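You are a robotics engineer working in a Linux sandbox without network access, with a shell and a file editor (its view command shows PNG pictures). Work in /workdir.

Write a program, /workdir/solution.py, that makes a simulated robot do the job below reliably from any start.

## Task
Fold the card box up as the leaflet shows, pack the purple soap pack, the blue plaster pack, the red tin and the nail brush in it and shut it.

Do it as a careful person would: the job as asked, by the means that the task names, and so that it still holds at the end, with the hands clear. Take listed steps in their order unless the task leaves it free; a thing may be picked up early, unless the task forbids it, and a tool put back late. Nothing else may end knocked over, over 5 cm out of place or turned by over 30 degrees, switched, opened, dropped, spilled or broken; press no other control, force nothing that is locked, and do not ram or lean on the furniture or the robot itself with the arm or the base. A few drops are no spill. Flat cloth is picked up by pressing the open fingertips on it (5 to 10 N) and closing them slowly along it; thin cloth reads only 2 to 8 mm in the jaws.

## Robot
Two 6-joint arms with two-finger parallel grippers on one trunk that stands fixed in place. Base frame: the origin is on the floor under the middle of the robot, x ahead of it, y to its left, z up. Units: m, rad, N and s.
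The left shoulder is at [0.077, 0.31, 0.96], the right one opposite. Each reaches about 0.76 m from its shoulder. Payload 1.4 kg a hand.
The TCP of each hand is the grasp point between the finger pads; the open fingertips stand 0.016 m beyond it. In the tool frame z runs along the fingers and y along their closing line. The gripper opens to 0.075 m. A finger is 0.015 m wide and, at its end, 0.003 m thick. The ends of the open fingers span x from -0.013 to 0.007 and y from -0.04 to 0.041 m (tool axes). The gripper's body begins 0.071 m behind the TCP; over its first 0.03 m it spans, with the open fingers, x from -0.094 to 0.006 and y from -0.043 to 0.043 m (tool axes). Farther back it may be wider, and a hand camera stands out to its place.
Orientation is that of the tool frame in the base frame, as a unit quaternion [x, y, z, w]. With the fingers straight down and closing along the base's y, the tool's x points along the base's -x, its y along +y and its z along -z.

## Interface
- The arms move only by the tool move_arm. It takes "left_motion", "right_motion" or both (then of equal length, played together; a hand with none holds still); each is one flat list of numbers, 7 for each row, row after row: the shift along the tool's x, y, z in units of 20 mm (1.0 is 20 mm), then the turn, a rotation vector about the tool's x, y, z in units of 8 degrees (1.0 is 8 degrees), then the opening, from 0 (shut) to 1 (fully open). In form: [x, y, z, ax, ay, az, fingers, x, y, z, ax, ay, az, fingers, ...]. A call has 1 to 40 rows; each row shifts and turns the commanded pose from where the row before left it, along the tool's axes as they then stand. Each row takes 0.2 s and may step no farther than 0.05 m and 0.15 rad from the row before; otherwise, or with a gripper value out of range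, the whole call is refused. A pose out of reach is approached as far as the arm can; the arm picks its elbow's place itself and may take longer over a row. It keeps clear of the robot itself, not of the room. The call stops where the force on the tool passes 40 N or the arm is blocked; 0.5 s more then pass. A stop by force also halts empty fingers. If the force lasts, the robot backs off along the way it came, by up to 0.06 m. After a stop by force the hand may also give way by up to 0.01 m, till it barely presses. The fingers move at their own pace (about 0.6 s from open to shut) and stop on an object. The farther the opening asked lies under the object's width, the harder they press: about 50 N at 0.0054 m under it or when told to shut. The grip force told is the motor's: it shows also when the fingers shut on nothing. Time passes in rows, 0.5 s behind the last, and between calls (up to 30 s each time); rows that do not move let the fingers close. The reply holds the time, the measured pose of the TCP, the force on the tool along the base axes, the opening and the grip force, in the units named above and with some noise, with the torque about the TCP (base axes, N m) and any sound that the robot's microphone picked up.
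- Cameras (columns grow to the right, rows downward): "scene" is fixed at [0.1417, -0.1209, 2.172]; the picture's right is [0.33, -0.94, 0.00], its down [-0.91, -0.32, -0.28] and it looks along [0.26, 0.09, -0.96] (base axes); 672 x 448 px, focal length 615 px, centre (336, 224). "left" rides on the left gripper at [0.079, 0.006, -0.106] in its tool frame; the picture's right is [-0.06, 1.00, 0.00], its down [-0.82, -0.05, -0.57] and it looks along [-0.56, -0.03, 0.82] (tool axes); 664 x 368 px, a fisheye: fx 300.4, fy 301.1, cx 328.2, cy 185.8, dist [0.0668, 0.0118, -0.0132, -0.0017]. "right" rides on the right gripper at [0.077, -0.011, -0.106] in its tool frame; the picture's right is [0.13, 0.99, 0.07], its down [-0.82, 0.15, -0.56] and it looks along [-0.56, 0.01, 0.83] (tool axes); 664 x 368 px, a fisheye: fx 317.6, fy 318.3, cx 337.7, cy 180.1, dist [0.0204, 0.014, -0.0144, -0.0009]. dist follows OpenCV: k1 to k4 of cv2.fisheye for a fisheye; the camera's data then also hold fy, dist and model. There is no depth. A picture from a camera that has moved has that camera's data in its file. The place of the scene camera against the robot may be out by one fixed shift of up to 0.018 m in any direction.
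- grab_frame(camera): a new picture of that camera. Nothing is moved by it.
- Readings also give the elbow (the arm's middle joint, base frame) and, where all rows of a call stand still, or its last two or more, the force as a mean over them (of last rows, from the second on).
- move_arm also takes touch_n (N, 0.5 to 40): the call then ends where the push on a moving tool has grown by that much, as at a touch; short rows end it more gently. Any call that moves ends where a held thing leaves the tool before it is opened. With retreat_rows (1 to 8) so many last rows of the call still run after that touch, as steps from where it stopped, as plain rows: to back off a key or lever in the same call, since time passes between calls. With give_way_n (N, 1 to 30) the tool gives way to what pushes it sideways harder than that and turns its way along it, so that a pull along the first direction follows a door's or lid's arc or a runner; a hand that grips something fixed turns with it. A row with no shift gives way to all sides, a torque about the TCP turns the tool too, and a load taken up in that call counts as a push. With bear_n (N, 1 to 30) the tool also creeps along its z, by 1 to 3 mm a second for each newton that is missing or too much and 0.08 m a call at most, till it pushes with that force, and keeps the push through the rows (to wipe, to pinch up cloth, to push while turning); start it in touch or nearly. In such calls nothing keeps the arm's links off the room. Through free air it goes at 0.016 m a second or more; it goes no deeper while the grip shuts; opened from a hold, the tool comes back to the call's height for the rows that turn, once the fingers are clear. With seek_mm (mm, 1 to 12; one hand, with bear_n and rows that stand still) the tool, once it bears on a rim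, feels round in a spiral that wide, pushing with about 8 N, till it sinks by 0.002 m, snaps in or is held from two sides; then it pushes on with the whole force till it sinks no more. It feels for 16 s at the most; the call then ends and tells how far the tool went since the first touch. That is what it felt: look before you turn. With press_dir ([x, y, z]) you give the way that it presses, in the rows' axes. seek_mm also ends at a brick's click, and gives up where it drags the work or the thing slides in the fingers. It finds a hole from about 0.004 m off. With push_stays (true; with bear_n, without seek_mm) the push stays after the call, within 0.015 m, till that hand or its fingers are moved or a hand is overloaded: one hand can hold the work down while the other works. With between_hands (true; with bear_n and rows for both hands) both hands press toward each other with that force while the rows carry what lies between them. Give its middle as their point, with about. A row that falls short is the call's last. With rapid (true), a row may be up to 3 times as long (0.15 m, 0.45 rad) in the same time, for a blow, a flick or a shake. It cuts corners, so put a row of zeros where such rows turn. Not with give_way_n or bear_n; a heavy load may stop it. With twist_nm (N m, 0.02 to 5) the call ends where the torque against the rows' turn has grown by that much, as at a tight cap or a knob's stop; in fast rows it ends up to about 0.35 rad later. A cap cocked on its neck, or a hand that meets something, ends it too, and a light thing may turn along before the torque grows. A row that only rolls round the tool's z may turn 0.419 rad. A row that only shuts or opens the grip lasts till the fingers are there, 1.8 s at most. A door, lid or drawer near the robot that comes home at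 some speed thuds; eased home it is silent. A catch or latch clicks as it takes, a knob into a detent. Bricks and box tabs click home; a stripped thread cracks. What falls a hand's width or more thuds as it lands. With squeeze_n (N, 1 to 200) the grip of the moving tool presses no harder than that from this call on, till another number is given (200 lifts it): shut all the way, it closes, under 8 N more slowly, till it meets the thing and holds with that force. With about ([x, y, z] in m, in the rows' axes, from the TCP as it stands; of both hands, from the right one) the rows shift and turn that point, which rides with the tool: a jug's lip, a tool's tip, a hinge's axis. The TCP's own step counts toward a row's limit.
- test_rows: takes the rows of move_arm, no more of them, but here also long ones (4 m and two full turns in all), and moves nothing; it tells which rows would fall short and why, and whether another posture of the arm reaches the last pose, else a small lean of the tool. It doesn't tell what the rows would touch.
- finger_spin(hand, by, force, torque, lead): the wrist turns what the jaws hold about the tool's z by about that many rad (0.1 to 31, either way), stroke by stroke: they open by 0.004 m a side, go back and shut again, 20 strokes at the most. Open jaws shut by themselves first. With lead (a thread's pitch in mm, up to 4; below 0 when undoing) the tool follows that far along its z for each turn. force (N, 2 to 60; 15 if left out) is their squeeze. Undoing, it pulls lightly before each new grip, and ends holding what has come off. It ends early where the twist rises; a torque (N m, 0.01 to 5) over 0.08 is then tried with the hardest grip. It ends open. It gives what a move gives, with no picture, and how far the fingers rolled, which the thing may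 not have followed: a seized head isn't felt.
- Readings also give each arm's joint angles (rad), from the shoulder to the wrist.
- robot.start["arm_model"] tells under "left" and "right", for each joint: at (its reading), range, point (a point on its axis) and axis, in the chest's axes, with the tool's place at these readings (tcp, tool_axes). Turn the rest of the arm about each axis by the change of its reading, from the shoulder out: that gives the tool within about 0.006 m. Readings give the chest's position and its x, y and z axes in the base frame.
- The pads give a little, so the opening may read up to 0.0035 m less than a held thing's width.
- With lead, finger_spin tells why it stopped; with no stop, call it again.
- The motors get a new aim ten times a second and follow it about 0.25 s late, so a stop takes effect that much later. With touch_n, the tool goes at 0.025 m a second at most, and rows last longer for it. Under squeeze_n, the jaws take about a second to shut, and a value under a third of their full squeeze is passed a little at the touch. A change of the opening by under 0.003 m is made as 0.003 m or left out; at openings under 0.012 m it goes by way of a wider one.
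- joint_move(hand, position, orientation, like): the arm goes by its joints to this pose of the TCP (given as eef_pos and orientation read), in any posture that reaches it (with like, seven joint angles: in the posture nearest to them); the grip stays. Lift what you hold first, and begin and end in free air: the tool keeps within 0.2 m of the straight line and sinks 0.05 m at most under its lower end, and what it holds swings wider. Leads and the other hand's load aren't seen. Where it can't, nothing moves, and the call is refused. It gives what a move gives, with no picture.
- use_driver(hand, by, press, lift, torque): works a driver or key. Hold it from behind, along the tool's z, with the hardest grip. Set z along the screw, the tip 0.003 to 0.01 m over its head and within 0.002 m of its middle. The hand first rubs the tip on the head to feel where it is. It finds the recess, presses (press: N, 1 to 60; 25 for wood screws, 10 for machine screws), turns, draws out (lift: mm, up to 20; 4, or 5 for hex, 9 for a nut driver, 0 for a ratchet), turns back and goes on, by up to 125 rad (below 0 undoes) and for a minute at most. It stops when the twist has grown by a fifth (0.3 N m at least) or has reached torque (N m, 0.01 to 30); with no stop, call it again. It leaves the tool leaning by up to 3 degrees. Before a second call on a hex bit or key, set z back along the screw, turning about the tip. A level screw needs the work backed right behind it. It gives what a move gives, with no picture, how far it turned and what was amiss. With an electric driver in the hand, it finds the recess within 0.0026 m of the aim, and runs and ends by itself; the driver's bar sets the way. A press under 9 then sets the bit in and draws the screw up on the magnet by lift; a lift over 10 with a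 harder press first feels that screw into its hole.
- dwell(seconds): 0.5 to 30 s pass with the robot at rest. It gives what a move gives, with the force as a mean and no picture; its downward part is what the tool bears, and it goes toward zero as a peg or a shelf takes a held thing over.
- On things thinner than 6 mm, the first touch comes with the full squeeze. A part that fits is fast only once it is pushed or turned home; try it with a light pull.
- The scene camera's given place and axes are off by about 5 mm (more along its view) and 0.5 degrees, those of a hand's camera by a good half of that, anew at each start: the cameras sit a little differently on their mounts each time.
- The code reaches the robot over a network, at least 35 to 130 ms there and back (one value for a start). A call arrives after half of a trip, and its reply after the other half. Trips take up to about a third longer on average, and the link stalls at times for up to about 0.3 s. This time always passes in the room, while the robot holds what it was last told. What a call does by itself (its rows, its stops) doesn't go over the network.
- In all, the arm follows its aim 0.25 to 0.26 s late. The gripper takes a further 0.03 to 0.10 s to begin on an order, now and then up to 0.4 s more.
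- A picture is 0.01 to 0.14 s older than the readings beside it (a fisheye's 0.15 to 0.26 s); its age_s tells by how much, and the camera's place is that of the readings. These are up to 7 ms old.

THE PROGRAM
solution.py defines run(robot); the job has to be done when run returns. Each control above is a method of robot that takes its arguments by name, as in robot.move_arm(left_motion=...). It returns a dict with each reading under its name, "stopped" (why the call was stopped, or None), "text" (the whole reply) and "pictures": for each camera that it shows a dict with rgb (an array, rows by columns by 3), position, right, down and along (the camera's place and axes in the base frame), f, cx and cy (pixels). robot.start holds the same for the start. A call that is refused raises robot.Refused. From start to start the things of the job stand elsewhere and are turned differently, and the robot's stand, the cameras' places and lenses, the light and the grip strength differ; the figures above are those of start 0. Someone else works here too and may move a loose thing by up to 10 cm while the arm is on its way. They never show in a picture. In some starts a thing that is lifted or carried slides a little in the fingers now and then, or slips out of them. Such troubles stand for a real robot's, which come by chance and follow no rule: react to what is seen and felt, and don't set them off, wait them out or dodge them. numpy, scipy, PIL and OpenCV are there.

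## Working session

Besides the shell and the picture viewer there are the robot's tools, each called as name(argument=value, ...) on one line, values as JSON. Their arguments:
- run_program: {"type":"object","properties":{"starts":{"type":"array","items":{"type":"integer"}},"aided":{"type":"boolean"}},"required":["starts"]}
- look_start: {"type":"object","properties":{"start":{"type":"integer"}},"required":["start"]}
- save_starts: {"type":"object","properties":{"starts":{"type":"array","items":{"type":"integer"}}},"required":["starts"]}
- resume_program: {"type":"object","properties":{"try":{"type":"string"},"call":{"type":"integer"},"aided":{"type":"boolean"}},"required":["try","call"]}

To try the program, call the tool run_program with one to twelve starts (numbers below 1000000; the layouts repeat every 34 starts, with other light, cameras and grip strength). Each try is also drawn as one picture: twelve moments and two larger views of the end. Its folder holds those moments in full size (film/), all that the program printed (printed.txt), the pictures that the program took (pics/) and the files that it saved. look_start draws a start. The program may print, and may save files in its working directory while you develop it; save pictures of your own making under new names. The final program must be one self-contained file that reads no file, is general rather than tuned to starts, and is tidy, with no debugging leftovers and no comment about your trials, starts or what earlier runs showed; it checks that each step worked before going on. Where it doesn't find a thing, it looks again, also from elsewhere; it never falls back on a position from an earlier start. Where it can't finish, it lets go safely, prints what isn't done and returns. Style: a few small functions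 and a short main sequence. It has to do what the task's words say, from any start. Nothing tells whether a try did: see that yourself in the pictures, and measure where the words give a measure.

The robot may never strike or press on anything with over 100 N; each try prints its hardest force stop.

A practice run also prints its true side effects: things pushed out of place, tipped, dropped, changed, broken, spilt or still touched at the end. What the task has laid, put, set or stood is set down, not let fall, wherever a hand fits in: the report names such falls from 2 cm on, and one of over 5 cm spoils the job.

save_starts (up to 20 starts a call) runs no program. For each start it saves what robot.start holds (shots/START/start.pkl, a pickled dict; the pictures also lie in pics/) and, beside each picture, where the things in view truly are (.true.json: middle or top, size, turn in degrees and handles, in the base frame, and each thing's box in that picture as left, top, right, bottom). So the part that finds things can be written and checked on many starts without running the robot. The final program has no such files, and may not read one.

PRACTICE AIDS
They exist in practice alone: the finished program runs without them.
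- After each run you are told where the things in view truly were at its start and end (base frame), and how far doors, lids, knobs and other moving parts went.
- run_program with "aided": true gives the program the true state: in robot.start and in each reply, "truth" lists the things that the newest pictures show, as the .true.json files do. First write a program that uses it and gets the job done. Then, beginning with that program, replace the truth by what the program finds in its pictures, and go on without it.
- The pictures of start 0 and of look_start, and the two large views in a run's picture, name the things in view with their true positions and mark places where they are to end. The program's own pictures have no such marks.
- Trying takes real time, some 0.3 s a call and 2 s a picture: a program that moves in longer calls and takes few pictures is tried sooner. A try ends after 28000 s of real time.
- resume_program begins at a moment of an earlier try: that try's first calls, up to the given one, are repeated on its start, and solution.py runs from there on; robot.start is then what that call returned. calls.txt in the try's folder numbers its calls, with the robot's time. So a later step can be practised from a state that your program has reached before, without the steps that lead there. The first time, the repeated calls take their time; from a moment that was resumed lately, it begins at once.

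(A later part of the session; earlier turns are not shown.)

```bash
cd /workdir/dev; cat src/10_kin.py src/20_card.py src/30_arm.py
```

```text
from itertools import product

import cv2
import numpy as np
from scipy.ndimage import gaussian_filter1d, map_coordinates
from scipy.optimize import least_squares
from scipy.spatial.transform import Rotation


class Trouble(Exception):
    """A step went wrong."""


# ---------------------------------------------------------------- poses (mm, degrees; single or stacked)

X, Y, Z = np.eye(3)
DOWN = np.diag([-1.0, 1.0, -1.0, 1.0])


def sin(degrees):
    return np.sin(np.radians(degrees))


def cos(degrees):
    return np.cos(np.radians(degrees))


def atan(y, x):
    return np.degrees(np.arctan2(y, x))


def length(v):
    return np.linalg.norm(v, axis=-1)


def unit(v):
    return v / (length(v)[..., None] + 1e-12)


def shift(x=0.0, y=0.0, z=0.0):
    out = np.tile(np.eye(4), np.broadcast(x, y, z).shape + (1, 1))
    out[..., 0, 3], out[..., 1, 3], out[..., 2, 3] = x, y, z
    return out


def turn(axis, degrees):
    cross, angle = np.zeros((4, 4)), np.asarray(degrees, float)[..., None, None]
    cross[[2, 0, 1], [1, 2, 0]] = axis
    cross = cross - cross.T
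    return np.eye(4) + sin(angle) * cross + (1 - cos(angle)) * (cross @ cross)


def turn_of(frame):
    return Rotation.from_matrix(frame[:3, :3]).as_rotvec(degrees=True)


def nudge(move, twist):
    return shift(*move) @ turn(unit(twist), length(twist))


def inverse(frame):
    return np.linalg.inv(frame)


def carry(frame, points):
    """Points given in a frame, in that frame's parent."""
    points = np.asarray(points, float)
    origin = frame[..., :3, 3] if points.ndim == 1 else frame[..., None, :3, 3]
    return points @ np.swapaxes(frame[..., :3, :3], -1, -2) + origin


def blend(a, b, share):
    step = inverse(a) @ b
    return a @ nudge(share * step[:3, 3], share * turn_of(step))


# ---------------------------------------------------------------- arm geometry

SIDE = {"left": 1, "right": -1}
LINKS = [((0, 0, 0), Z), ((20, 0, 0), Y), ((0, 0, 264), Y), ((245, 0, 60), Y), ((0, 0, -74), X), ((0, 0, 0), Z)]
LOW = np.array([-148.0, -88, -88, -178, -88, -118])
HIGH = np.array([148.0, 118, 85, -1, 88, 118])
TIP = shift(z=16)  # the fingertips' frame in the tool frame
FLANGE = shift(-44, 0, -166.3) @ DOWN @ TIP
JAW = 75.0
BULK = np.array(  # the arm as balls (link, centre, radius); the last three are the fingers
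    [(6, x, y, -100, 15) for x in (-82, -44, -6) for y in (-32, 32)]
    + [(6, -44, 0, -135, 31), (6, 45, 0, -131, 12), (6, 88, 0, -133, 24), (6, -50, 0, -65, 12)]
    + [(4, 0, 0, -5, 34), (3, 69, 0, -76, 36), (3, 52, 0, -38, 32), (3, 5, 0, 0, 50)]
    + [(2, x, 0, 60, 39) for x in (200, 150, 100, 50)]
    + [(6, -18, 0, -65, 26), (6, -15, 0, -38, 18), (6, -6, 0, -18, 12)],
    float,
)
RADIUS = BULK[:, 4]


def joints_of(reply, side):
    q, s = np.degrees(reply[side + "_joint angles"]), SIDE[side]
    return np.array([-s * q[0], q[1], q[3] - 90, q[4] - 90, s * (q[5] - 90), s * q[6]])


def tip_of(reply, side):
    twist = Rotation.from_quat(reply[side + "_orientation"]).as_rotvec(degrees=True)
    return nudge(1000 * np.array(reply[side + "_eef_pos"]), twist) @ TIP


def shoulder(side):
    return np.array([60.0, 300 * SIDE[side], 960])


def link_frames(side, joints):
    """The frames of the six joints and, last, of the fingertips."""
    frame, out = shift(*shoulder(side)), []
    for k, (offset, axis) in enumerate(LINKS):
        frame = frame @ shift(*offset) @ turn(axis, joints[..., k])
        out.append(frame)
    return out + [frame @ FLANGE]


def solve_joints(side, tips):
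    """Joint angles for fingertip poses and their margin to the limits (negative: out of reach)."""
    flange = tips @ inverse(FLANGE)
    x, y, z = np.moveaxis(flange[..., :3, 3] - shoulder(side), -1, 0)
    m = turn(Z, -atan(y, x)) @ flange
    pitch = atan(m[..., 0, 2], m[..., 2, 2])
    out, up = np.hypot(x, y) - 20 + 74 * sin(pitch), z + 74 * cos(pitch)
    span, upper, fore = np.hypot(out, up), 264, np.hypot(245, 60)
    bend = np.degrees(np.arccos(np.clip((span**2 - upper**2 - fore**2) / (2 * upper * fore), -1, 1)))
    lift = atan(out, up) - atan(fore * sin(bend), upper + fore * cos(bend))
    elbow = bend - atan(245, 60)
    sway, roll = -atan(m[..., 1, 2], length(m[..., 1, :2])), atan(m[..., 1, 0], m[..., 1, 1])
    joints = np.stack([atan(y, x), lift, elbow, pitch - lift - elbow, sway, roll], axis=-1)
    return joints, np.minimum(np.minimum(joints - LOW, HIGH - joints).min(-1), (upper + fore - span) / 2)


# ---------------------------------------------------------------- the blank
# Its frame: origin in the middle of the bottom, in the card's mid-plane, y toward the lid.

HALF = 1.5  # half the card's thickness
SIDES, WINGS = [("side", 1), ("side", -1)], [("wing", 1), ("wing", -1)]
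EARS = [("ear", s, end) for end in (1, -1) for s in (1, -1)]


def mirrored(half):
    return half + [(-x, y) for x, y in half[::-1]]


def cut_pattern():
    """Each panel's parent, a point on its crease, its direction from there and its outline."""
    tabbed = [(37, -187.5), (38, -190.3), (69, -190.3), (70, -187.5), (91.5, -187.5), (94, -139.4)]
    cut = {
        "bottom": (None, (0, 0), X, mirrored([(96.6, -81.6), (96.6, 81.6)])),
        "front": ("bottom", (0, -81.6), -Y, mirrored([(98, -132.7), (98, -81.6)])),
        "rim": ("front", (0, -132.7), -Y, mirrored([(94, -139.4), (94, -132.7)])),
        "inner": ("rim", (0, -139.4), -Y, mirrored(tabbed)),
        "back": ("bottom", (0, 81.6), Y, mirrored([(98, 81.6), (98, 132.5)])),
        "lid": ("back", (0, 132.5), Y, mirrored([(93.5, 132.5), (93.5, 285.6)])),
        "flap": ("lid", (0, 285.6), Y, mirrored([(88, 285.6), (76.5, 328)])),
    }
    side = np.array([(96.6, -78.3), (147.8, -78.3), (147.8, 78.3), (96.6, 78.3)])
    ear = np.array([(100, 78.3), (145.5, 78.3), (145.5, 119), (135.5, 137), (100, 137)])
    wing = np.array([(92, 140), (103, 143), (113, 151), (125, 167), (135.5, 187), (135.5, 262.5), (92, 279)])
    for s in (1, -1):
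        cut["side", s] = ("bottom", (96.6 * s, 0), s * X, side * (s, 1))
        cut["wing", s] = ("lid", (92 * s, 225), s * X, wing * (s, 1))
        for end in (1, -1):
            cut["ear", s, end] = (("side", s), (96.6 * s, 78.3 * end), end * Y, ear * (s, end))
    return cut


CUT = cut_pattern()
PARENT = {name: part[0] for name, part in CUT.items()}
# A crease's frame has x into its panel and z off the card's inner face.
CREASE = {name: shift(*at) @ turn(Z, atan(out[1], out[0])) for name, (_, at, out, _) in CUT.items()}
OUTLINE = {name: carry(inverse(CREASE[name]), np.pad(part[3], ((0, 0), (0, 1)))) for name, part in CUT.items()}
DEPTH = {name: outline[:, 0].max() for name, outline in OUTLINE.items()} | {"inner": 48.1}


def panel_frames(place, angles):
    """The frame of each panel at its crease, for a blank at this place folded by these angles."""
    frames = {}
    for name, parent in PARENT.items():
        flat = frames[parent] @ inverse(CREASE[parent]) if parent else place
        frames[name] = flat @ CREASE[name] @ turn(-Y, angles.get(name, 0))
    return frames


def card_distance(points, frames):
    """How far each point is from the nearest of these panels."""
    gap = np.full(points.shape[:-1], np.inf)
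    for name, frame in frames.items():
        local = carry(inverse(frame), points)
        gap = np.minimum(gap, length(local - np.clip(local, OUTLINE[name].min(0), OUTLINE[name].max(0))))
    return gap - HALF


def springs_to(angle):
    """Where a crease comes to rest after it was bent this far."""
    return 0.635 * angle - 14


# ---------------------------------------------------------------- moving an arm

STIFFNESS = np.radians([80, 80, 80, 10, 10, 10])  # N m a degree
FRICTION = np.array([0.2, 0.18, 0.77, 0.63, 0.63, 0.5])  # degrees that a joint trails its aim


def step(tip, jaw, force=(0, 0, 0), lever=0.0):
    """A point of a path; the force is to be exerted that far from the middle along the closing line."""
    return tip, jaw, np.r_[force, np.cross(lever * tip[:3, 1], force) / 1000]


class Arm:
    """One arm. Its soft joints are aimed ahead by their friction and by the load that is wanted."""

    def __init__(self, robot, side):
        self.robot, self.side, self.other, self.adrift = robot, side, None, False
        self.error = np.zeros(15)  # of the joints' zeros, the shoulder's place and the camera's mount
        self.read(robot.start)
        self.jaw = self.width
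        self.restart()

    def read(self, reply):
        self.reply, self.joints = reply, joints_of(reply, self.side)
        self.width = 1000 * reply[self.side + "_width"]

    def restart(self):
        self.aim, self.goal, self.target = tip_of(self.reply, self.side), self.joints, self.tip(self.joints)
        self.lead, self.load = np.zeros(6), np.zeros(6)

    def tip(self, joints, error=None):
        error = self.error if error is None else error
        return shift(*error[6:9]) @ link_frames(self.side, joints + error[:6])[-1]

    def solve(self, tips):
        joints, _ = solve_joints(self.side, shift(*-self.error[6:9]) @ tips)
        joints = joints - self.error[:6]
        return joints, np.minimum(np.minimum(joints - LOW, HIGH - joints).min(-1), (joints[..., 2] + 64) / 2)

    def balls(self, joints):
        frames = link_frames(self.side, joints + self.error[:6])
        return np.stack([carry(frames[int(b[0])], b[1:4]) for b in BULK], axis=-2) + self.error[6:9]

    def levers(self, joints):
        """The joints' torques for each unit of force and moment at the fingertips."""
        *frames, tip = link_frames(self.side, joints)
        axes = np.array([frame[:3, :3] @ axis for frame, (_, axis) in zip(frames, LINKS)])
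        return np.c_[np.cross(axes, tip[:3, 3] - np.array(frames)[:, :3, 3]) / 1000, axes]

    def drag(self, joints):
        """The shoulder's friction grows with the weight that it holds out."""
        frames = link_frames(self.side, joints)
        reach = [length((frames[k][:3, 3] - shoulder(self.side))[:2]) - 20 for k in (2, 3, 4, 6)]
        return FRICTION + np.eye(6)[1] * abs(np.dot(reach, (1.2, 0.48, 1.2, 0.34))) / 1000

    def aim_for(self, tip, load):
        joints, margin = self.solve(tip)
        if margin < -5:
            raise Trouble(f"out of the {self.side} hand's reach")
        drag = self.drag(joints)
        lead = self.lead + 10 * (joints - self.goal)
        self.lead = np.clip(lead, np.minimum(-drag, self.lead), np.maximum(drag, self.lead))
        self.goal, self.target, self.load = joints, tip, load
        aim = joints + self.lead + self.levers(joints) @ load / STIFFNESS
        return link_frames(self.side, np.clip(aim, LOW, HIGH))[-1]

    def note(self, reply):
        cut_short = reply["stopped"] or "out of reach" in reply["text"]
        for arm in (self, self.other):
            arm.read(reply)
            if cut_short:
                arm.restart()
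                arm.adrift = True
        if cut_short:
            raise Trouble(reply["stopped"] or f"the {self.side} hand fell short")

    def regain(self):
        """Make the commanded pose known again, after a call that was cut short."""
        tool = self.aim @ inverse(TIP)
        self.note(self.robot.joint_move(hand=self.side, position=(tool[:3, 3] / 1000).tolist(),
                                        orientation=Rotation.from_matrix(tool[:3, :3]).as_quat().tolist(),
                                        like=self.reply[self.side + "_joint angles"]))
        self.adrift = False

    def send(self, aims, **options):
        """Play a list of (aim, jaw) as rows."""
        rows = []
        for aim, jaw in aims:
            whole = TIP @ inverse(self.aim) @ aim @ inverse(TIP)
            count = int(max(length(whole[:3, 3]) / 45, length(turn_of(whole)) / 8)) + 1
            marks = [blend(np.eye(4), whole, k / count) for k in range(count + 1)]
            for part in inverse(marks[:-1]) @ marks[1:]:
                rows.append([*part[:3, 3] / 20, *turn_of(part) / 8, np.clip(jaw / JAW, 0, 1)])
            self.aim, self.jaw = aim, jaw
        for k in range(0, len(rows), 40):
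            self.note(self.robot.move_arm(**{self.side + "_motion": np.ravel(rows[k:k + 40]).tolist()}, **options))

    def move(self, *path, pace=25, **options):
        """Go through these steps in straight lines, pace mm a row."""
        aims, jaw = [], self.jaw
        for tip, opening, load in path:
            start, start_load, way = self.target, self.load, inverse(self.target) @ tip
            count = max(length(way[:3, 3]), abs(opening - jaw)) / pace, length(turn_of(way)) / min(6, pace)
            for share in np.linspace(0, 1, int(max(count)) + 2)[1:]:
                aim = self.aim_for(blend(start, tip, share), start_load + share * (load - start_load))
                aims.append((aim, jaw + share * (opening - jaw)))
            jaw = opening
        self.send(aims + aims[-1:], **options)

    def grip(self, jaw, squeeze=200):
        self.send([(self.aim, jaw)] * 3, squeeze_n=squeeze)

    def settle(self, within=1.5):
        """Work off what the joints still lack."""
        for _ in range(4):
            if length((self.tip(self.joints) - self.target)[:3, 3]) < within:
                return
            lack, drag = self.goal - self.joints, self.drag(self.goal)
            lead = np.where(np.sign(lack) * self.lead > drag / 2, self.lead + lack, 0.75 * np.sign(lack) * drag)
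            self.lead = np.clip(np.where(abs(lack) < 0.08, self.lead, lead), -2 * drag, 2 * drag)
            self.send([(self.aim_for(self.target, self.load), self.jaw)] * 2)

    def push(self):
        """The force that the fingertips exert, from how far the joints trail."""
        weight = 1 / (self.drag(self.joints) * STIFFNESS)
        torque = (solve_joints(self.side, self.aim)[0] - self.joints - self.lead) * STIFFNESS
        return np.linalg.lstsq(self.levers(self.joints)[:, :3] * weight[:, None], torque * weight, rcond=None)[0]

    def stance(self, points, lean=0, sway=0, roll=0):
        """Fingers down at these points, leaning back toward the shoulder and sideways, and rolled."""
        x, y, z = np.moveaxis(np.asarray(points, float), -1, 0)
        bearing = atan(y - shoulder(self.side)[1], x - shoulder(self.side)[0])
        return shift(x, y, z) @ turn(Z, bearing) @ turn(-Y, lean) @ turn(X, sway) @ turn(Z, roll) @ DOWN
```

```bash
cd /workdir/dev; cat src/60_bench.py src/70_fold.py; cat aid.py e1.py b.sh p.sh v.sh
```

```text
# ---------------------------------------------------------------- the two arms at the table

TUCKED = np.array([0.0, 0, 5, -12, 0, 0])  # hand drawn in and up
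PLATE = (180, np.inf, 895)  # front and top of what the arms stand on
CLEAR, AMPLE = 5.0, 14.0  # mm of room (or thirds of a degree to a joint's end) that do, and that are plenty


class Bench:
    """The arms, and what is known of the blank and the table."""

    def __init__(self, robot):
        self.robot, self.arms = robot, [Arm(robot, side) for side in SIDE]
        self.arms[0].other, self.arms[1].other = self.arms[::-1]
        self.place, self.angles, self.table = None, dict.fromkeys(PARENT, 0.0), None

    def frames(self, state=None, place=np.eye(4)):
        return panel_frames(place, self.angles | (state or {}))

    def room(self, arm, joints, place, state=None, fingers=True, avoid=None):
        """The least room round the arm in these postures: to the table, the robot, the card and the balls to avoid."""
        count = len(RADIUS) - 3 * (not fingers)
        balls, radius = arm.balls(joints)[..., :count, :], RADIUS[:count]
        raised = {k: f for k, f in self.frames(state).items() if carry(f, OUTLINE[k])[:, 2].max() > 6}
        gap = card_distance(carry(inverse(place), balls), raised)
        gap = np.minimum(gap, balls[..., 2] - place[2, 3] + 30 * (np.arange(count) >= len(RADIUS) - 3))
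        gap = np.minimum(gap, self.table.distance(balls))
        gap = np.minimum(gap, length(np.maximum(balls - PLATE, 0)))
        gap = np.minimum(gap, length((balls - shoulder(arm.side))[..., :2]) - 70 + np.maximum(balls[..., 2] - 1060, 0))
        if avoid is not None:
            apart = length(balls[..., None, None, :] - avoid.reshape(-1, len(RADIUS), 3)) - RADIUS
            gap = np.minimum(gap, apart.min((-1, -2)) - 15)
        return (gap - radius).min(-1)

    def rate(self, arm, ways, states, place, **checks):
        """The room that each way (poses in the blank's frame, one for each state of the card) leaves this arm."""
        joints, margin = arm.solve(place @ ways)
        score = np.minimum(3 * margin.min(-1), AMPLE)
        for k, state in enumerate(states):
            ok = score > 0
            if ok.any():
                score[ok] = np.minimum(score[ok], self.room(arm, joints[ok, k], place, state, **checks))
        return score

    def choose(self, options, way, states, cost, arms=None, may_slide=True, **checks):
        """The best arm and option for a stroke; the blank is first slid elsewhere if none suits."""
        options, arms = list(options), arms or self.arms
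        ways, costs = np.array([way(*option) for option in options]), np.array([cost(*option) for option in options])

        def scores(place):
            return np.array([self.rate(arm, ways, states, place, **checks) for arm in arms])

        for _ in range(3 * may_slide):
            if scores(self.place).max() >= CLEAR:
                break
            slide(self, self.nearest_place(lambda place: scores(place).max()))
        score = scores(self.place)
        if score.max() < 0:
            raise Trouble("no hand gets there")
        a, k = np.unravel_index(np.argmax(score - costs - 10 * np.maximum(CLEAR - score, 0)), score.shape)
        return arms[a], options[k]

    def nearest_place(self, score):
        moves = np.array(list(product(range(-140, 81, 20), range(-240, 241, 30), range(-64, 65, 8))))
        best = CLEAR, None
        for dx, dy, yaw in moves[np.argsort(length(moves * (1, 1, 4)))]:
            place = shift(dx, dy) @ self.place @ turn(Z, yaw)
            if self.table.takes(self.frames(), self.place, place):
                best = max(best, (score(place), place), key=lambda pair: pair[0])
                if best[0] > 2 * CLEAR:
                    break
        if best[1] is None:
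            raise Trouble("no place on the table suits")
        return best[1]

    def travel(self, arm, tip, jaw):
        """Go through free air, drawing the hand in as far as that takes."""
        start, end = arm.goal, arm.solve(tip)[0]
        best = None
        for tuck in (0, 0.2, 0.4, 0.7, 1):
            corners = [start, *(j + tuck * (TUCKED - j) * (0, 1, 1, 1, 1, 0) for j in (start, end)), end]
            path = np.concatenate([np.linspace(a, b, int(abs(b - a).max() / 5) + 2)[1:] for a, b in zip(corners, corners[1:])])
            room = self.room(arm, path, self.place, avoid=arm.other.balls(arm.other.joints))
            if best is None or room.min() > best[0] + 2:
                best = room.min(), path
            if room.min() >= min(25, room[0] - 1, room[-1] - 1):
                break
        arm.move(*(step(pose, jaw) for pose in arm.tip(best[1])), pace=45)

    def park(self, *arms):
        for arm in arms or self.arms:
            rest = TUCKED + np.eye(6)[0] * 55 * SIDE[arm.side]
            if abs(arm.goal - rest).max() > 8:
                self.travel(arm, arm.tip(rest), arm.jaw)
            if arm.adrift:
                arm.regain()

    def press(self, arm, tip, jaw, force):
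        self.travel(arm, shift(z=70) @ tip, jaw)
        arm.move(step(shift(z=12) @ tip, jaw))
        arm.move(step(tip, jaw), step(tip, jaw, force), pace=6)

    def lift(self, arm, height=70):
        tip = arm.tip(arm.joints)
        arm.move(step(tip, arm.jaw), step(shift(z=height) @ tip, arm.jaw), pace=14)

    def hold(self, worker, way, spots, states, force):
        """The other hand pins the blank at the first of these spots that leaves the worker its way."""
        arm, local = worker.other, inverse(self.place)

        def poses(k, *stance):
            tip = arm.stance(carry(self.place, (*spots[k], HALF)), *stance)
            return [local @ tip] * len(states) + [local @ shift(z=70) @ tip]

        options = product(range(len(spots)), (5, 20, 35), (-25, 0, 25), (-70, -35, 0, 35, 70))
        _, option = self.choose(options, poses, states, lambda k, lean, sway, roll: k + np.hypot(lean, sway) / 20 + abs(roll) / 100,
                                [arm], False, avoid=worker.balls(worker.solve(self.place @ np.array(way))[0]))
        self.park(worker)
        self.press(arm, self.place @ poses(*option)[0], 2, force)

    def let_go(self, worker):
        self.park(worker)
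        self.lift(worker.other)
        self.park(worker.other)


# ---------------------------------------------------------------- folding

PIN = 5  # how far from the crease the inner finger pins a panel


def astride(name, along, slant, flip):
    """Poses with the jaws across a crease: inner fingertip at (u, z) from it, that wide open, tilted inward."""
    style = turn(X, slant) @ turn(Z, -90 * flip) @ DOWN
    return lambda u, z, width, tilt: CREASE[name] @ shift(u, along, z) @ turn(-Y, tilt) @ shift(width / 2) @ style


def on_face(radius, angle):
    return radius * cos(angle) - HALF * sin(angle), radius * sin(angle) + HALF * cos(angle)


def crack(bench, arm, name, pose, flip, most):
    """Pin a flat panel by its crease with one finger, clamp its edge with the other and rock it till it stays up a little."""
    angle, span = max(bench.angles[name], 0), DEPTH[name] - PIN

    def at(tilt, width, jaw, force, up=0):
        lever = -flip * width * (0.5 if tilt + angle > -1 else 0.1)
        return step(bench.place @ shift(z=up) @ pose(*on_face(PIN, angle + tilt + 3), width, tilt), jaw, -force * Z, lever)

    def check():
        if arm.width < span - 9:
            raise Trouble("the fingers lost the card's edge")

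    arm.move(at(-3, span + 5, span + 5, 0, 9 + angle))
    arm.settle()
    arm.move(at(-3, span + 5, span + 5, 0), at(-3, span + 5, span + 5, 13), pace=5)
    while angle < 15:
        arm.grip(0, 12)
        check()
        arm.move(*(at(tilt, arm.width, 0, 13) for tilt in np.linspace(0, most, 4)), pace=3)
        check()
        rest, arm.jaw = springs_to(angle + most + 3) + 2, arm.width
        arm.move(at(rest - angle + 2, arm.width, arm.width - 3, 8), pace=6)
        opened, angle = at(rest - angle, span + 5, span + 5, 7), rest
        arm.move(opened, at(-3, span + 5, span + 5, 13 if angle < 15 else 7), pace=6, squeeze_n=200)
    bench.angles[name] = angle


def scoop(bench, arm, name, pose, flip):
    """Close the jaws on a panel that is off the table, which stands it up between them. Gives the tips' height on it."""
    depth, angle = DEPTH[name], bench.angles[name]
    radius = max(PIN, depth - 17 / sin(angle + 3))
    width, bite = (depth - radius) * cos(angle + 3) + 3 * sin(angle), (depth - radius) * sin(angle + 3)

    def at(radius, angle, width, jaw, force, up=0):
        return step(bench.place @ shift(z=up) @ pose(*on_face(radius, angle), width, -3), jaw, -force * Z, -flip * width / 3)

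    arm.move(at(radius, angle, width + 10, width + 10, 5), at(radius, angle, width, width - 3, 7), pace=5)
    for widths in np.array_split(np.linspace(width - 3, 3, 9)[1:], 3):
        arm.move(*(at(depth - np.hypot(bite, w + 2), atan(bite, w + 2) - 3, w, w * (w > 4), 6) for w in widths), pace=3)
    return depth - bite


def take_wall(bench, names, to=None):
    """Grip one of these walls, flat or leaning outward: so that it can be tilted far in, or be led to that place."""

    def way(name, along, slant, flip, tilt):
        pose = astride(name, along * OUTLINE[name][:, 1].min(), slant, flip)
        last = pose(*on_face(34, 90 + tilt), 3, tilt) if to is None else inverse(bench.place) @ to @ pose(0, 60, 3, 0)
        return [pose(6, HALF, 50, -3), pose(6, 60, 50, 0), pose(3, 6, 42, tilt * (bench.angles[name] < 10)), last]

    options = product(names, (-0.5, 0, 0.5), (0,), (1, -1), (30, 38, 46, 54))
    arm, option = bench.choose(options, way, [dict.fromkeys(names, 0)] * 3, lambda *o: abs(o[1]) + abs(o[2]) / 30 - o[4] / 2,
                               may_slide=to is None, fingers=False)
    name, along, slant, flip, tilt = option
    pose = astride(name, along * OUTLINE[name][:, 1].min(), slant, flip)
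    bench.park(arm.other)
    bench.travel(arm, bench.place @ pose(0, 70, 50, 0), 50)
    bench.look(arm)
    if bench.angles[name] < 10:
        crack(bench, arm, name, pose, flip, tilt)
    radius = scoop(bench, arm, name, pose, flip)
    return arm, name, inverse(CREASE[name] @ turn(-Y, 90)) @ pose(-HALF, radius, 3, 0), tilt


SLANTS = (-30, -15, 0, 15, 30)


def guide(bench, arm, name, grip, states, force=4):
    """Lead a gripped panel through these states, let go of it in the last one and draw back."""
    tips = [bench.frames(state, bench.place)[name] @ grip for state in states]
    arm.move(*(step(tip, 0, -force * Z) for tip in tips), pace=5)
    bench.angles |= states[-1]
    arm.move(step(tips[-1], 40), step(tips[-1] @ shift(z=-40), 40), pace=8)


def fold_wall(bench, name):
    arm, _, grip, tilt = take_wall(bench, [name])
    guide(bench, arm, name, grip, [{name: 90 + tilt * share} for share in (0, 0.3, 0.7, 1, 0.7, 0.3, 0)])
    bench.look(arm)


def flatten(bench, name, most=168):
    """Plough a standing wall over and press it down, so that it springs back to upright."""
    depth, rest, crease = DEPTH[name], bench.angles[name], CREASE[name]
    course, firm = np.linspace(rest, most, 9), np.ptp(OUTLINE[name][:, 1]) / 48

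    def ray(angle):
        return np.array([cos(angle), 0, sin(angle)])

    def stroke(along, heading, slope, slant):
        """Poses and forces in the crease's frame; the side of the fingers that meets the wall overhangs by slope."""
        flank = atan(max(0.95 * cos(heading), 0) + 0.2 * abs(sin(heading)), 1)
        style = turn(Y, flank - slope) @ turn(X, slant) @ turn(Z, 180 + heading) @ DOWN
        for angle in course:
            tip = depth * ray(angle) - 17 * ray(max(angle, 90 + slope)) + 5 * ray(angle - 90) + along * Y
            aslant = max(0, 105 + slope - angle)
            moment = firm * (angle - max(rest, springs_to(angle)))
            yield shift(*tip) @ style, ray(angle + 90 + aslant) * moment / ((depth - 17 * (aslant < 10)) * cos(min(aslant, 70)))

    def way(*option):
        tips = [crease @ tip for tip, _ in stroke(*option)][::2]
        return tips + [shift(*12 * crease[:3, 0] + up * Z) @ tips[0] for up in (0, 45)]

    states = [{name: angle} for angle in course[::2]]
    options = product((-25, 25), range(-120, 121, 20), (25, 40), (-25, 0, 25))
    arm, option = bench.choose(options, way, states, lambda _, heading, slope, slant: abs(heading) / 30 - slope / 15 + abs(slant) / 12, fingers=False)
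    middle = carry(crease, (-110, option[0], 0))[:2]
    spots = sorted(product((-50, 0, 50), (-40, 0, 40, 110, 170, 210, 250)), key=lambda spot: length(spot - middle))
    bench.hold(arm, way(*option), spots[:9], states, 1.5 * (bench.place @ crease)[:3, 0] - 12 * Z)
    bench.travel(arm, bench.place @ way(*option)[-1], 0)
    bench.look(arm)
    at = bench.place @ crease
    path = [step(at @ tip, 0, at[:3, :3] @ force) for tip, force in stroke(*option)]
    arm.move(step(bench.place @ way(*option)[-2], 0))
    for k in (0, 3, 5, 7):
        arm.move(*path[k:k + 2 + (k == 0)], pace=7)
    arm.move(*(step(tip, 0) for tip, _, _ in path[:3:-2]), step(shift(z=50) @ path[3][0], 0), pace=12)
    bench.let_go(arm)
    bench.look(arm)


def fold_ear(bench, name, most=140):
    """Grip an ear from above and roll the wrist, while the other hand keeps the blank from turning."""
    _, s, end = name
    side, start = PARENT[name], bench.angles[name]
    course = [*np.linspace(start, most, 9), *np.linspace(most, springs_to(most), 5)]
    states = [{name: angle, side: min(bench.angles[side], 86)} for angle in course]

    def grip(slant, flip):
        return shift(33, -s * end * 34) @ turn(Z, slant) @ turn(X, 90 * s * end) @ turn(Z, 90 - 90 * flip) @ DOWN

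    def way(*option):
        tips = [bench.frames(state)[name] @ grip(*option) for state in states[:9:2]]
        return tips + [tips[0] @ shift(z=-45), tips[2] @ shift(z=-40)]

    arm, option = bench.choose(product(SLANTS, (1, -1)), way, states[:9:2], lambda slant, flip: abs(slant) / 10 - flip, fingers=False)
    bench.hold(arm, way(*option), [(0, 260), (0, -160), (0, 200), (0, -110)], [{}], -6 * Z)
    bench.travel(arm, bench.place @ way(*option)[5], 30)
    bench.look(arm)
    arm.move(step(bench.place @ way(*option)[0], 30), pace=12)
    arm.settle()
    arm.grip(0)
    guide(bench, arm, name, grip(*option), states, 0)
    bench.let_go(arm)
    bench.look(arm)


def slide(bench, place):
    """Take the blank by a side wall and slide it to another place."""
    arm, name, grip, _ = take_wall(bench, SIDES, place)
    held = bench.frames({name: 90})[name] @ grip
    arm.move(*(step(blend(bench.place, place, share) @ held, 0, -2 * Z) for share in np.linspace(0, 1, 5)), pace=8)
    bench.place = place
    guide(bench, arm, name, grip, [{name: 90}], 2)
    bench.look(arm)

# ======== dev layer
import pickle,sys
class Tap:
    def __init__(s,robot): s._r=robot;s.start=robot.start;s.Refused=robot.Refused;s.log=[dict(name='start',kw={},r=s._strip(robot.start))];s.truth={};s._t(robot.start)
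    def _strip(s,r): return {k:({c:{a:b for a,b in p.items() if a!='rgb'} for c,p in v.items()} if k=='pictures' else v) for k,v in r.items()}
    def _t(s,r):
        s.fresh=r.get('truth',[])
        for t in r.get('truth',[]): s.truth[t['name'].replace('card box ','')]=t
    def __getattr__(s,n):
        def f(**kw):
            r=getattr(s._r,n)(**kw);s.log.append(dict(name=n,kw=kw,r=s._strip(r)));s._t(r)
            if n!='grab_frame':
              for l in r['text'].split('\n'):
                if l and not l.startswith(('left_','right_','chest','time_s','stops so far','left joints allow','right joints allow')): print('   >>',l[:200])
            return r
        return f
np.set_printoptions(suppress=True,precision=1,linewidth=220)
TN={'front':'front wall','rim':'wall top','inner':'inner wall','back':'back wall','lid':'lid','flap':'lid flap'}
for s,n in((1,'right'),(-1,'left')): TN.update({('side',s):n+' side',('wing',s):n+' lid wing',('ear',s,1):n+' back ear',('ear',s,-1):n+' front ear'})
AB={k:''.join(w[0] for w in v.split()) for k,v in TN.items()}
def I(v): return ','.join(str(int(round(x))) for x in v)
def true_angles(): return {k:TAP.truth.get(v,{'now':0})['now'] for k,v in TN.items()}
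def box_true():
    t=TAP.truth['card box'];now={x['name'].replace('card box ',''):x for x in TAP.fresh}
    P={'left side':(-96.6,0),'right side':(96.6,0),'front wall':(0,-81.6),'back wall':(0,81.6)}
    a=np.array([(0,0)]+[P[k] for k in P if k in now]);c=1000*np.array([t['centre']]+[now[k]['pivot'] for k in P if k in now])
    x=least_squares(lambda x:np.r_[(carry(shift(x[0],x[1])@turn(Z,x[2]),np.c_[a,0*a[:,0]])-c)[:,:2].ravel(),x[2]-t['yaw']],[*c[0,:2],t['yaw']]).x
    return shift(x[0],x[1],BOXZ)@turn(Z,x[2])
BOXZ=742.5;LAST={};QUIET=('travel','lift','press')
def state(full=False):
    t=TAP.truth['card box'];now=dict(box=f"{I(1000*np.array(t['centre'][:2]))}/{t['yaw']:.0f}"+(f"t{t['tilt']}" if t['tilt'] else ''),**{AB[k]:int(round(v)) for k,v in true_angles().items()})
    out=' '.join(f'{k}={v}' for k,v in now.items() if (v if full else LAST.get(k,0)!=v));LAST.update(now);return f'#{len(TAP.log)-1+CALL0} '+out
_move=Arm.move
def move(a,*p,**k):
    _move(a,*p,**k);who=sys._getframe(1).f_code.co_name
    if who in QUIET: return
    B=inverse(BENCH.place);T=B@a.tip(a.joints)
    print(f"{who} {state()} |{a.side[0]} {I(T[:3,3])} e{I((T-B@a.target)[:3,3])} F{I(B[:3,:3]@a.push())} w{a.width:.1f}")
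Arm.move=move
_choose=Bench.choose
def choose(b,*a,**k):
    r=_choose(b,*a,**k);print('CHOSE',sys._getframe(1).f_code.co_name,r[0].side,r[1]);return r
Bench.choose=choose
class FakeTable:
    def distance(s,p): return 640-p[...,0]+.3*(p[...,2]-742)
    def takes(s,frames,a,b): return 360<b[0,3] and max(carry(b@f,OUTLINE[k])[:,0].max() for k,f in frames.items())<625
def look(b,arm=None):
    b.place=box_true();b.angles|=true_angles()
CALL0=0
def aided(robot,call=0):
    global BENCH,CALL0
    CALL0=call;Bench.look=look;BENCH=b=Bench(robot);b.table=FakeTable();b.look()
    b.arms[0].error[:9]=0.8,0.35,1.09,0.39,-0.18,1.23,5.57,-0.74,4.74
    b.arms[1].error[:9]=0.64,0.1,0.86,-3.48,-2.13,1.67,-8.97,2.07,5.29
    if call:
        for a in b.arms: a.regain()
    return b
def run(robot):
    global TAP
    TAP=Tap(robot)
    try: main(TAP)
    except Exception:
        import traceback;print('\n'.join(l[:110] for l in traceback.format_exc().split('\n') if 'File' in l or 'Error' in l or 'Refused' in l or 'Trouble:' in l)[-600:])
    finally:
        if TAP.truth: print('END',state(True))
        pickle.dump(TAP.log,open('log.pkl','wb'));print(' '*3000)
DRY={SIDES[0]:74}
def main(robot):
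    b=aided(robot,25)
    fold_wall(b,SIDES[1]);print('==',state(True))
    if b.angles[SIDES[1]]>35: flatten(b,SIDES[1],148);print('==',state(True))
    for e in (*WINGS,'flap'):
        try: fold_wall(b,e);print('==',state(True))
        except Trouble as t:
            print(t)
            for a in b.arms: a.grip(50);b.lift(a)
    b.park()
#!/bin/bash
cd /workdir/dev; cat src/[1-7]*.py aid.py $1.py > ../solution.py; python3 dry.py 16 $2
#!/bin/bash
d=$(ls -dt /workdir/runs/*/ | head -1); echo $d; tr -s ' ' < $d/printed.txt | sed 's/\[ /[/g'
#!/bin/bash
cd /workdir; dev/p.sh | cut -c1-260 | tail -${1:-70}; d=$(ls -dt runs/*/|head -1); python3 dev/mont.py 2 1 $(ls $d/pics/*.png 2>/dev/null| tail -${2:-1}) $(ls $d/film/*.png | tail -1)
```

```bash
cd /workdir; cat dev/dry.py dev/cam0.py dev/fit0.py dev/mont.py dev/cal2.py; ls runs | tail -5; ls start0/pics v; python3 -c "
import json
d=json.load(open('shots/16/pics/000_scene.true.json'))
for t in (d if isinstance(d,list) else d.get('things',d)): print(json.dumps(t)[:420])
"
```

```text
"""ideal kinematic dry run of solution.py; prints only problems"""
import sys,pickle,json,glob,io,contextlib,os,time
exec(open('/workdir/solution.py').read())
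n=sys.argv[1]
class Mock:
    Refused=ValueError
    def __init__(s):
        s.start=pickle.load(open(f'/workdir/shots/{n}/start.pkl','rb'))
        s.start['truth']=[t for f in glob.glob(f'/workdir/shots/{n}/pics/*.true.json') for t in json.load(open(f))['things']]
        s.T={h:tip_of(s.start,h)@inverse(TIP) for h in SIDE};s.r=dict(s.start);s.r['text']='';s.sq=200
    def move_arm(s,**kw):
        s.r=dict(s.r);s.sq=kw.get('squeeze_n',s.sq)
        for h in SIDE:
            for row in np.reshape(kw.get(h+'_motion',[]),(-1,7)):
                s.T[h]=s.T[h]@nudge(row[:3]*20,row[3:6]*8);s.r[h+'_width']=row[6]*.075 if s.sq>100 else .042
            j=solve_joints(h,s.T[h]@TIP)[0];g=SIDE[h]
            s.r[h+'_joint angles']=np.radians([-g*j[0],j[1],0,j[2]+90,j[3]+90,g*j[4]+90,g*j[5]]);s.r[h+'_eef_pos']=s.T[h][:3,3]/1e3;s.r[h+'_orientation']=Rotation.from_matrix(s.T[h][:3,:3]).as_quat()
        return s.r
    def dwell(s,**k): return s.r
    def test_rows(s,**k): return s.r
    def joint_move(s,hand,position,orientation,**k):
        s.T[hand]=nudge(np.array(position)*1e3,Rotation.from_quat(orientation).as_rotvec(degrees=True));return s.move_arm()
    def grab_frame(s,camera): return s.start
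_look=look
def look(b,arm=None):
    if b.place is None: _look(b);b.angles|=globals().get('DRY',{})
_slide=slide
def slide(b,p): _slide(b,p);b.place=p;print('SLID',I(p[:3,3]),round(atan(p[1,0],p[0,0])))
os.chdir('/tmp');o=io.StringIO();t0=time.time()
with contextlib.redirect_stdout(o): run(Mock())
t=o.getvalue()
if len(sys.argv)>2: print('\n'.join(l for l in t.split('\n') if l[:4] in('CHOS','SLID')))
print("DRY FAIL",t.strip()[-450:]) if "Error" in t or 'Trouble' in t else print("dry ok",round(time.time()-t0))
import numpy as np,cv2
def project(c,P):
    d=P-c['position'];x=d@c['right'];y=d@c['down'];z=d@c['along']
    if 'dist' in c:
        r=np.hypot(x,y)+1e-12;t=np.arctan2(r,z);k=c['dist'];td=t*(1+k[0]*t**2+k[1]*t**4+k[2]*t**6+k[3]*t**8)
        return np.stack([c['cx']+c['f']*td*x/r,c['cy']+c['fy']*td*y/r],-1)
    z=np.maximum(z,1e-3)
    return np.stack([c['cx']+c['f']*x/z,c['cy']+c['f']*y/z],-1)
def ortho(c,P):
    uv=project(c,P).astype(np.float32)
    return cv2.remap(c['rgb'],uv[...,0],uv[...,1],cv2.INTER_CUBIC)
import sys;sys.path.insert(0,'/workdir/dev')
from cam0 import *
import pickle
from scipy.spatial.transform import Rotation as Rot
from scipy.optimize import least_squares
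from scipy.ndimage import map_coordinates,gaussian_filter1d
half=[(0,-187.5),(37,-187.5),(38,-190.3),(69,-190.3),(70,-187.5),(91.5,-187.5),(94,-139),(94,-133),(98,-133),(100,-137),(135.5,-137),(145.5,-119),(145.5,-78.3),(147.8,-78.3),(147.8,78.3),(145.5,78.3),(145.5,119),(135.5,137),(100,137),(97,132.5),(93.5,133),(93.5,140),(103,143),(113,151),(125,167),(135.5,187),(135.5,262.5),(93.5,279),(93.5,285.6),(88,285.6),(76.5,328),(0,328)]
OUT=np.array(half+[(-x,y) for x,y in half[-2:0:-1]])/1e3
def samples(step=.004):
    P=[];N=[]
    for a,b in zip(OUT,np.roll(OUT,-1,0)):
        L=np.linalg.norm(b-a)
        if L<.009: continue
        for t in np.linspace(.003,L-.003,int(L/step)):
            P.append(a+(b-a)*t/L);N.append([(b-a)[1]/L,-(b-a)[0]/L])
    return np.c_[P,np.zeros(len(P))],np.c_[N,np.zeros(len(P))]
SP,SN=samples()
def moved(c,x,about):
    R=Rot.from_rotvec(x[3:]).as_matrix();d=dict(c)
    d['position']=about+R@(c['position']-about)+x[:3]
    for k in('right','down','along'): d[k]=R@c[k]
    return d
def fit(c,B,about,x=None,ret=False):
    P=SP@B[:3,:3].T+B[:3,3];N=SN@B[:3,:3].T
    P=P+np.where(((c['position']-P)*N).sum(1)>0,-.0015,.0015)[:,None]*[0,0,1]
    im=c['rgb'].astype(float);x=np.zeros(6) if x is None else x
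    for rad in(45,30,20,10,5,4):
        d=moved(c,x,about);u=project(d,P);t=project(d,P+1e-3*np.cross([0,0,1],N))-u;n=np.c_[-t[:,1],t[:,0]];n/=np.linalg.norm(n,axis=1)[:,None]
        n*=np.sign(((project(d,P+1e-3*N)-u)*n).sum(1))[:,None]
        s=np.arange(-rad-4,rad+4.1,.5);q=u[:,None]+n[:,None]*s[None,:,None]
        pr=np.stack([map_coordinates(im[...,k],[q[...,1],q[...,0]],order=1) for k in range(3)],-1)
        i_,o_=pr[:,:-12],pr[:,12:]
        ok=(i_[...,0]>i_[...,1])&(i_[...,0]>1.2*i_[...,2])&(i_[...,0]>70)&(o_[...,1]>1.1*o_[...,0])&(o_[...,1]>35)
        g=-gaussian_filter1d(pr[...,0]-.6*pr[...,1],2,axis=1,order=1)[:,6:-6]
        k=np.clip((g*ok).argmax(1),1,g.shape[1]-2);a=np.arange(len(k));good=(g*ok)[a,k]>2
        sub=np.clip(.5*(g[a,k-1]-g[a,k+1])/(g[a,k-1]-2*g[a,k]+g[a,k+1]-1e-9),-1,1)
        e=u+n*(s[6:-6][k]+.5*sub)[:,None]
        f=lambda x:np.r_[((project(moved(c,x,about),P[good])-e[good])*n[good]).sum(1),x[:3]*rad*10]
        x=least_squares(f,x,loss='cauchy',f_scale=rad/6,x_scale=[.01]*3+[.05]*3).x
    if ret: return x,good,f(x)[:-3],((project(d,P+1e-3*N)-u)*n).sum(1)
    return x,good.sum(),np.median(abs(f(x)))
def boxpose(t):
    B=np.eye(4);B[:3,:3]=Rot.from_euler('z',t['yaw'],degrees=True).as_matrix();B[:3,3]=t['centre'];return B
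if __name__=='__main__':
    np.set_printoptions(suppress=True,precision=1,linewidth=200)
    L=pickle.load(open(sys.argv[1]+'/log.pkl','rb'));B=boxpose(L[0]['r']['truth'][0])
    for l in L:
        r=l['r']
        if 'left_eef_pos' in r: last=r
        for h,c in r.get('pictures',{}).items():
            about=np.array(last[h+'_eef_pos']) if h!='scene' else c['position']
            x,n,m=fit(c,B,about)
            print(l['tag'],h,about*1e3,'dTCP',x[:3]*1e3,'deg',np.degrees(x[3:]),n,round(m,2))
import sys,glob
from PIL import Image,ImageDraw
def mont(files,out,cols=2,scale=1.0,gamma=1.0):
    ims=[Image.open(f).convert('RGB') for f in files]
    w=int(max(i.width for i in ims)*scale);h=int(max(i.height for i in ims)*scale)
    M=Image.new('RGB',(w*cols,h*((len(ims)+cols-1)//cols)))
    for k,(i,f) in enumerate(zip(ims,files)):
        i=i.resize((int(i.width*scale),int(i.height*scale)),Image.LANCZOS).point(lambda v:int(255*(v/255)**gamma))
        ImageDraw.Draw(i).text((3,3),f.split('/')[-1],fill=(255,255,0))
        M.paste(i,((k%cols)*w,(k//cols)*h))
    M.save(out)
if __name__=='__main__':
    mont(sys.argv[3:],'/workdir/v/m.png',int(sys.argv[1]),float(sys.argv[2]),0.8)
from fit0 import *
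exec(open('/workdir/dev/src/10_kin.py').read())
np.set_printoptions(suppress=True,precision=2,linewidth=200)
D=pickle.load(open(sys.argv[1]+'/cal.pkl','rb'));out={}
for h in D:
    def f(p):
        o=[]
        for a,T,x,ac in D[h]:
            a=np.degrees(a);M=pose(p[6:9])@link_frames(h,a+p[:6])[-1]@nudge(p[9:])@inverse(TIP);M0=link_frames(h,a)[-1]@inverse(TIP)
            o.append(np.r_[M[:3,3]-M0[:3,3]-x[:3]*1e3,3*(turn_of(M[:3,:3]@M0[:3,:3].T)-np.degrees(x[3:]))])
        return np.r_[np.ravel(o),p/np.r_[[3]*6,[4]*3,[2]*3,[.3]*3]]
    out[h]=[round(float(v),2) for v in least_squares(f,np.zeros(15),loss='soft_l1').x]
print('CAL=',out)
031_start16
032_start16
033_start16
034_start16
035_start16
start0/pics:
000_left.json
000_left.png
000_right.json
000_right.png
000_scene.json
000_scene.png

v:
avg.png
avg_raw.png
blank.png
g.png
lay.png
leaf.png
m.png
m0.png
m1.png
{"name": "card box", "centre": [0.412, -0.129, 0.742], "size": [0.193, 0.163, 0.003], "yaw": 1.0, "tilt": 0, "foot_top_z": [0.741, 0.744], "box": [323, 218, 418, 312]}
{"name": "purple soap pack", "centre": [0.484, 0.269, 0.752], "size": [0.075, 0.048, 0.023], "yaw": 66.0, "tilt": 0, "foot_top_z": [0.741, 0.764], "box": [181, 282, 217, 305]}
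{"name": "card box inside", "top": [0.412, -0.127, 0.744], "size": [0.166, 0.126], "yaw": 1.0}
{"name": "blue plaster pack", "centre": [0.373, -0.433, 0.75], "size": [0.069, 0.043, 0.019], "yaw": -16.0, "tilt": 0, "foot_top_z": [0.741, 0.76], "box": [478, 219, 502, 248]}
{"name": "red tin", "centre": [0.596, 0.329, 0.75], "size": [0.048, 0.048, 0.019], "yaw": -70.0, "tilt": 0, "foot_top_z": [0.741, 0.76], "box": [151, 251, 173, 272]}
{"name": "nail brush", "centre": [0.553, -0.408, 0.752], "size": [0.078, 0.031, 0.021], "yaw": 9.0, "tilt": 0, "foot_top_z": [0.741, 0.762], "box": [435, 163, 461, 192]}
{"name": "card box lid flap", "centre": [0.408, 0.178, 0.742], "handles": [[0.408, 0.191, 0.742]], "moves": "turns", "axis": [1.0, 0.01, 0.0], "pivot": [0.408, 0.156, 0.742], "now": 0.0, "shut_open": [90.0, 0.0], "box": [229, 275, 269, 344]}
{"name": "card box inner wall", "centre": [0.414, -0.294, 0.742], "handles": [[0.414, -0.311, 0.742]], "moves": "turns", "axis": [-1.0, -0.01, 0.0], "pivot": [0.414, -0.269, 0.742], "now": -0.0, "shut_open": [90.0, 0.0], "box": [405, 206, 456, 276]}
{"name": "card box left front ear", "centre": [0.291, -0.238, 0.742], "handles": [[0.302, -0.261, 0.742]], "moves": "turns", "axis": [-1.0, -0.01, 0.0], "pivot": [0.29, -0.209, 0.742], "now": -0.0, "shut_open": [90.0, 0.0], "box": [417, 279, 446, 305]}
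{"name": "card box wall top", "centre": [0.414, -0.265, 0.742], "moves": "turns", "axis": [-1.0, -0.01, 0.0], "pivot": [0.414, -0.262, 0.742], "now": -0.0, "shut_open": [90.0, 0.0], "box": [403, 211, 439, 277]}
{"name": "card box left lid wing", "centre": [0.297, 0.082, 0.742], "handles": [[0.282, 0.093, 0.742]], "moves": "turns", "axis": [-0.01, 1.0, 0.0], "pivot": [0.317, 0.079, 0.742], "now": 0.0, "shut_open": [90.0, 0.0], "box": [273, 319, 331, 357]}
{"name": "card box front wall", "centre": [0.413, -0.236, 0.742], "moves": "turns", "axis": [-1.0, -0.01, 0.0], "pivot": [0.413, -0.211, 0.742], "now": -0.0, "shut_open": [90.0, 0.0], "box": [384, 211, 437, 286]}
{"name": "card box lid", "centre": [0.409, 0.08, 0.742], "moves": "turns", "axis": [1.0, 0.01, 0.0], "pivot": [0.41, 0.003, 0.742], "now": 0.0, "shut_open": [90.0, 0.0], "box": [243, 250, 332, 344]}
```

View /workdir/start0/pics/000_scene.png

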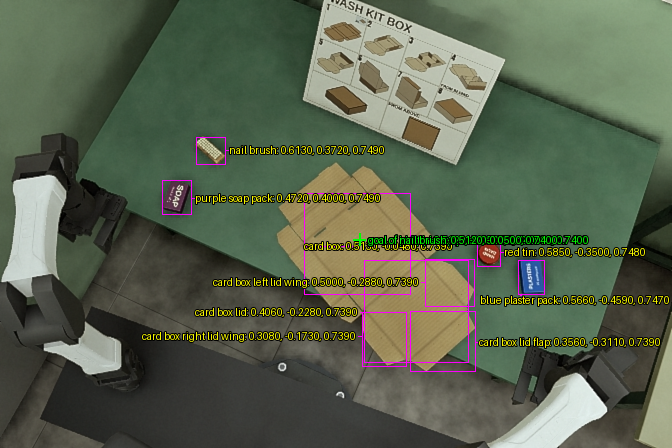

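```bash
cd /workdir; cat dev/lay.py; python3 -c "
from PIL import Image
print(Image.open('v/lay.png').size)"
```

```text
from cam0 import *
import pickle,json,glob
T=[]
for n in range(34):
    s=pickle.load(open(f'/workdir/shots/{n}/start.pkl','rb'));th=json.load(open(glob.glob(f'/workdir/shots/{n}/pics/*scene.true.json')[0]))['things']
    b=[t for t in th if t['name']=='card box'][0]
    x,y=np.mgrid[.9:.08:-.005,.65:-.65:-.005]
    im=ortho(s['pictures']['scene'],np.dstack([x,y,0*x+b['centre'][2]]))
    im=(255*(im/255)**.7).astype(np.uint8)
    for sy in(.3,-.3): cv2.circle(im,(int((.65-sy)/.005),int((.9-.06)/.005)),103,(255,255,255),1)
    cv2.putText(im,f"{n}: {b['centre'][0]*1e3:.0f},{b['centre'][1]*1e3:.0f} {b['yaw']:.0f}",(2,12),0,.45,(255,255,0),1)
    T.append(im)
T+=[0*im]*1
cv2.imwrite('/workdir/v/lay.png',np.vstack([np.hstack(T[i:i+5]) for i in range(0,35,5)])[...,::-1])
(1300, 1148)
```

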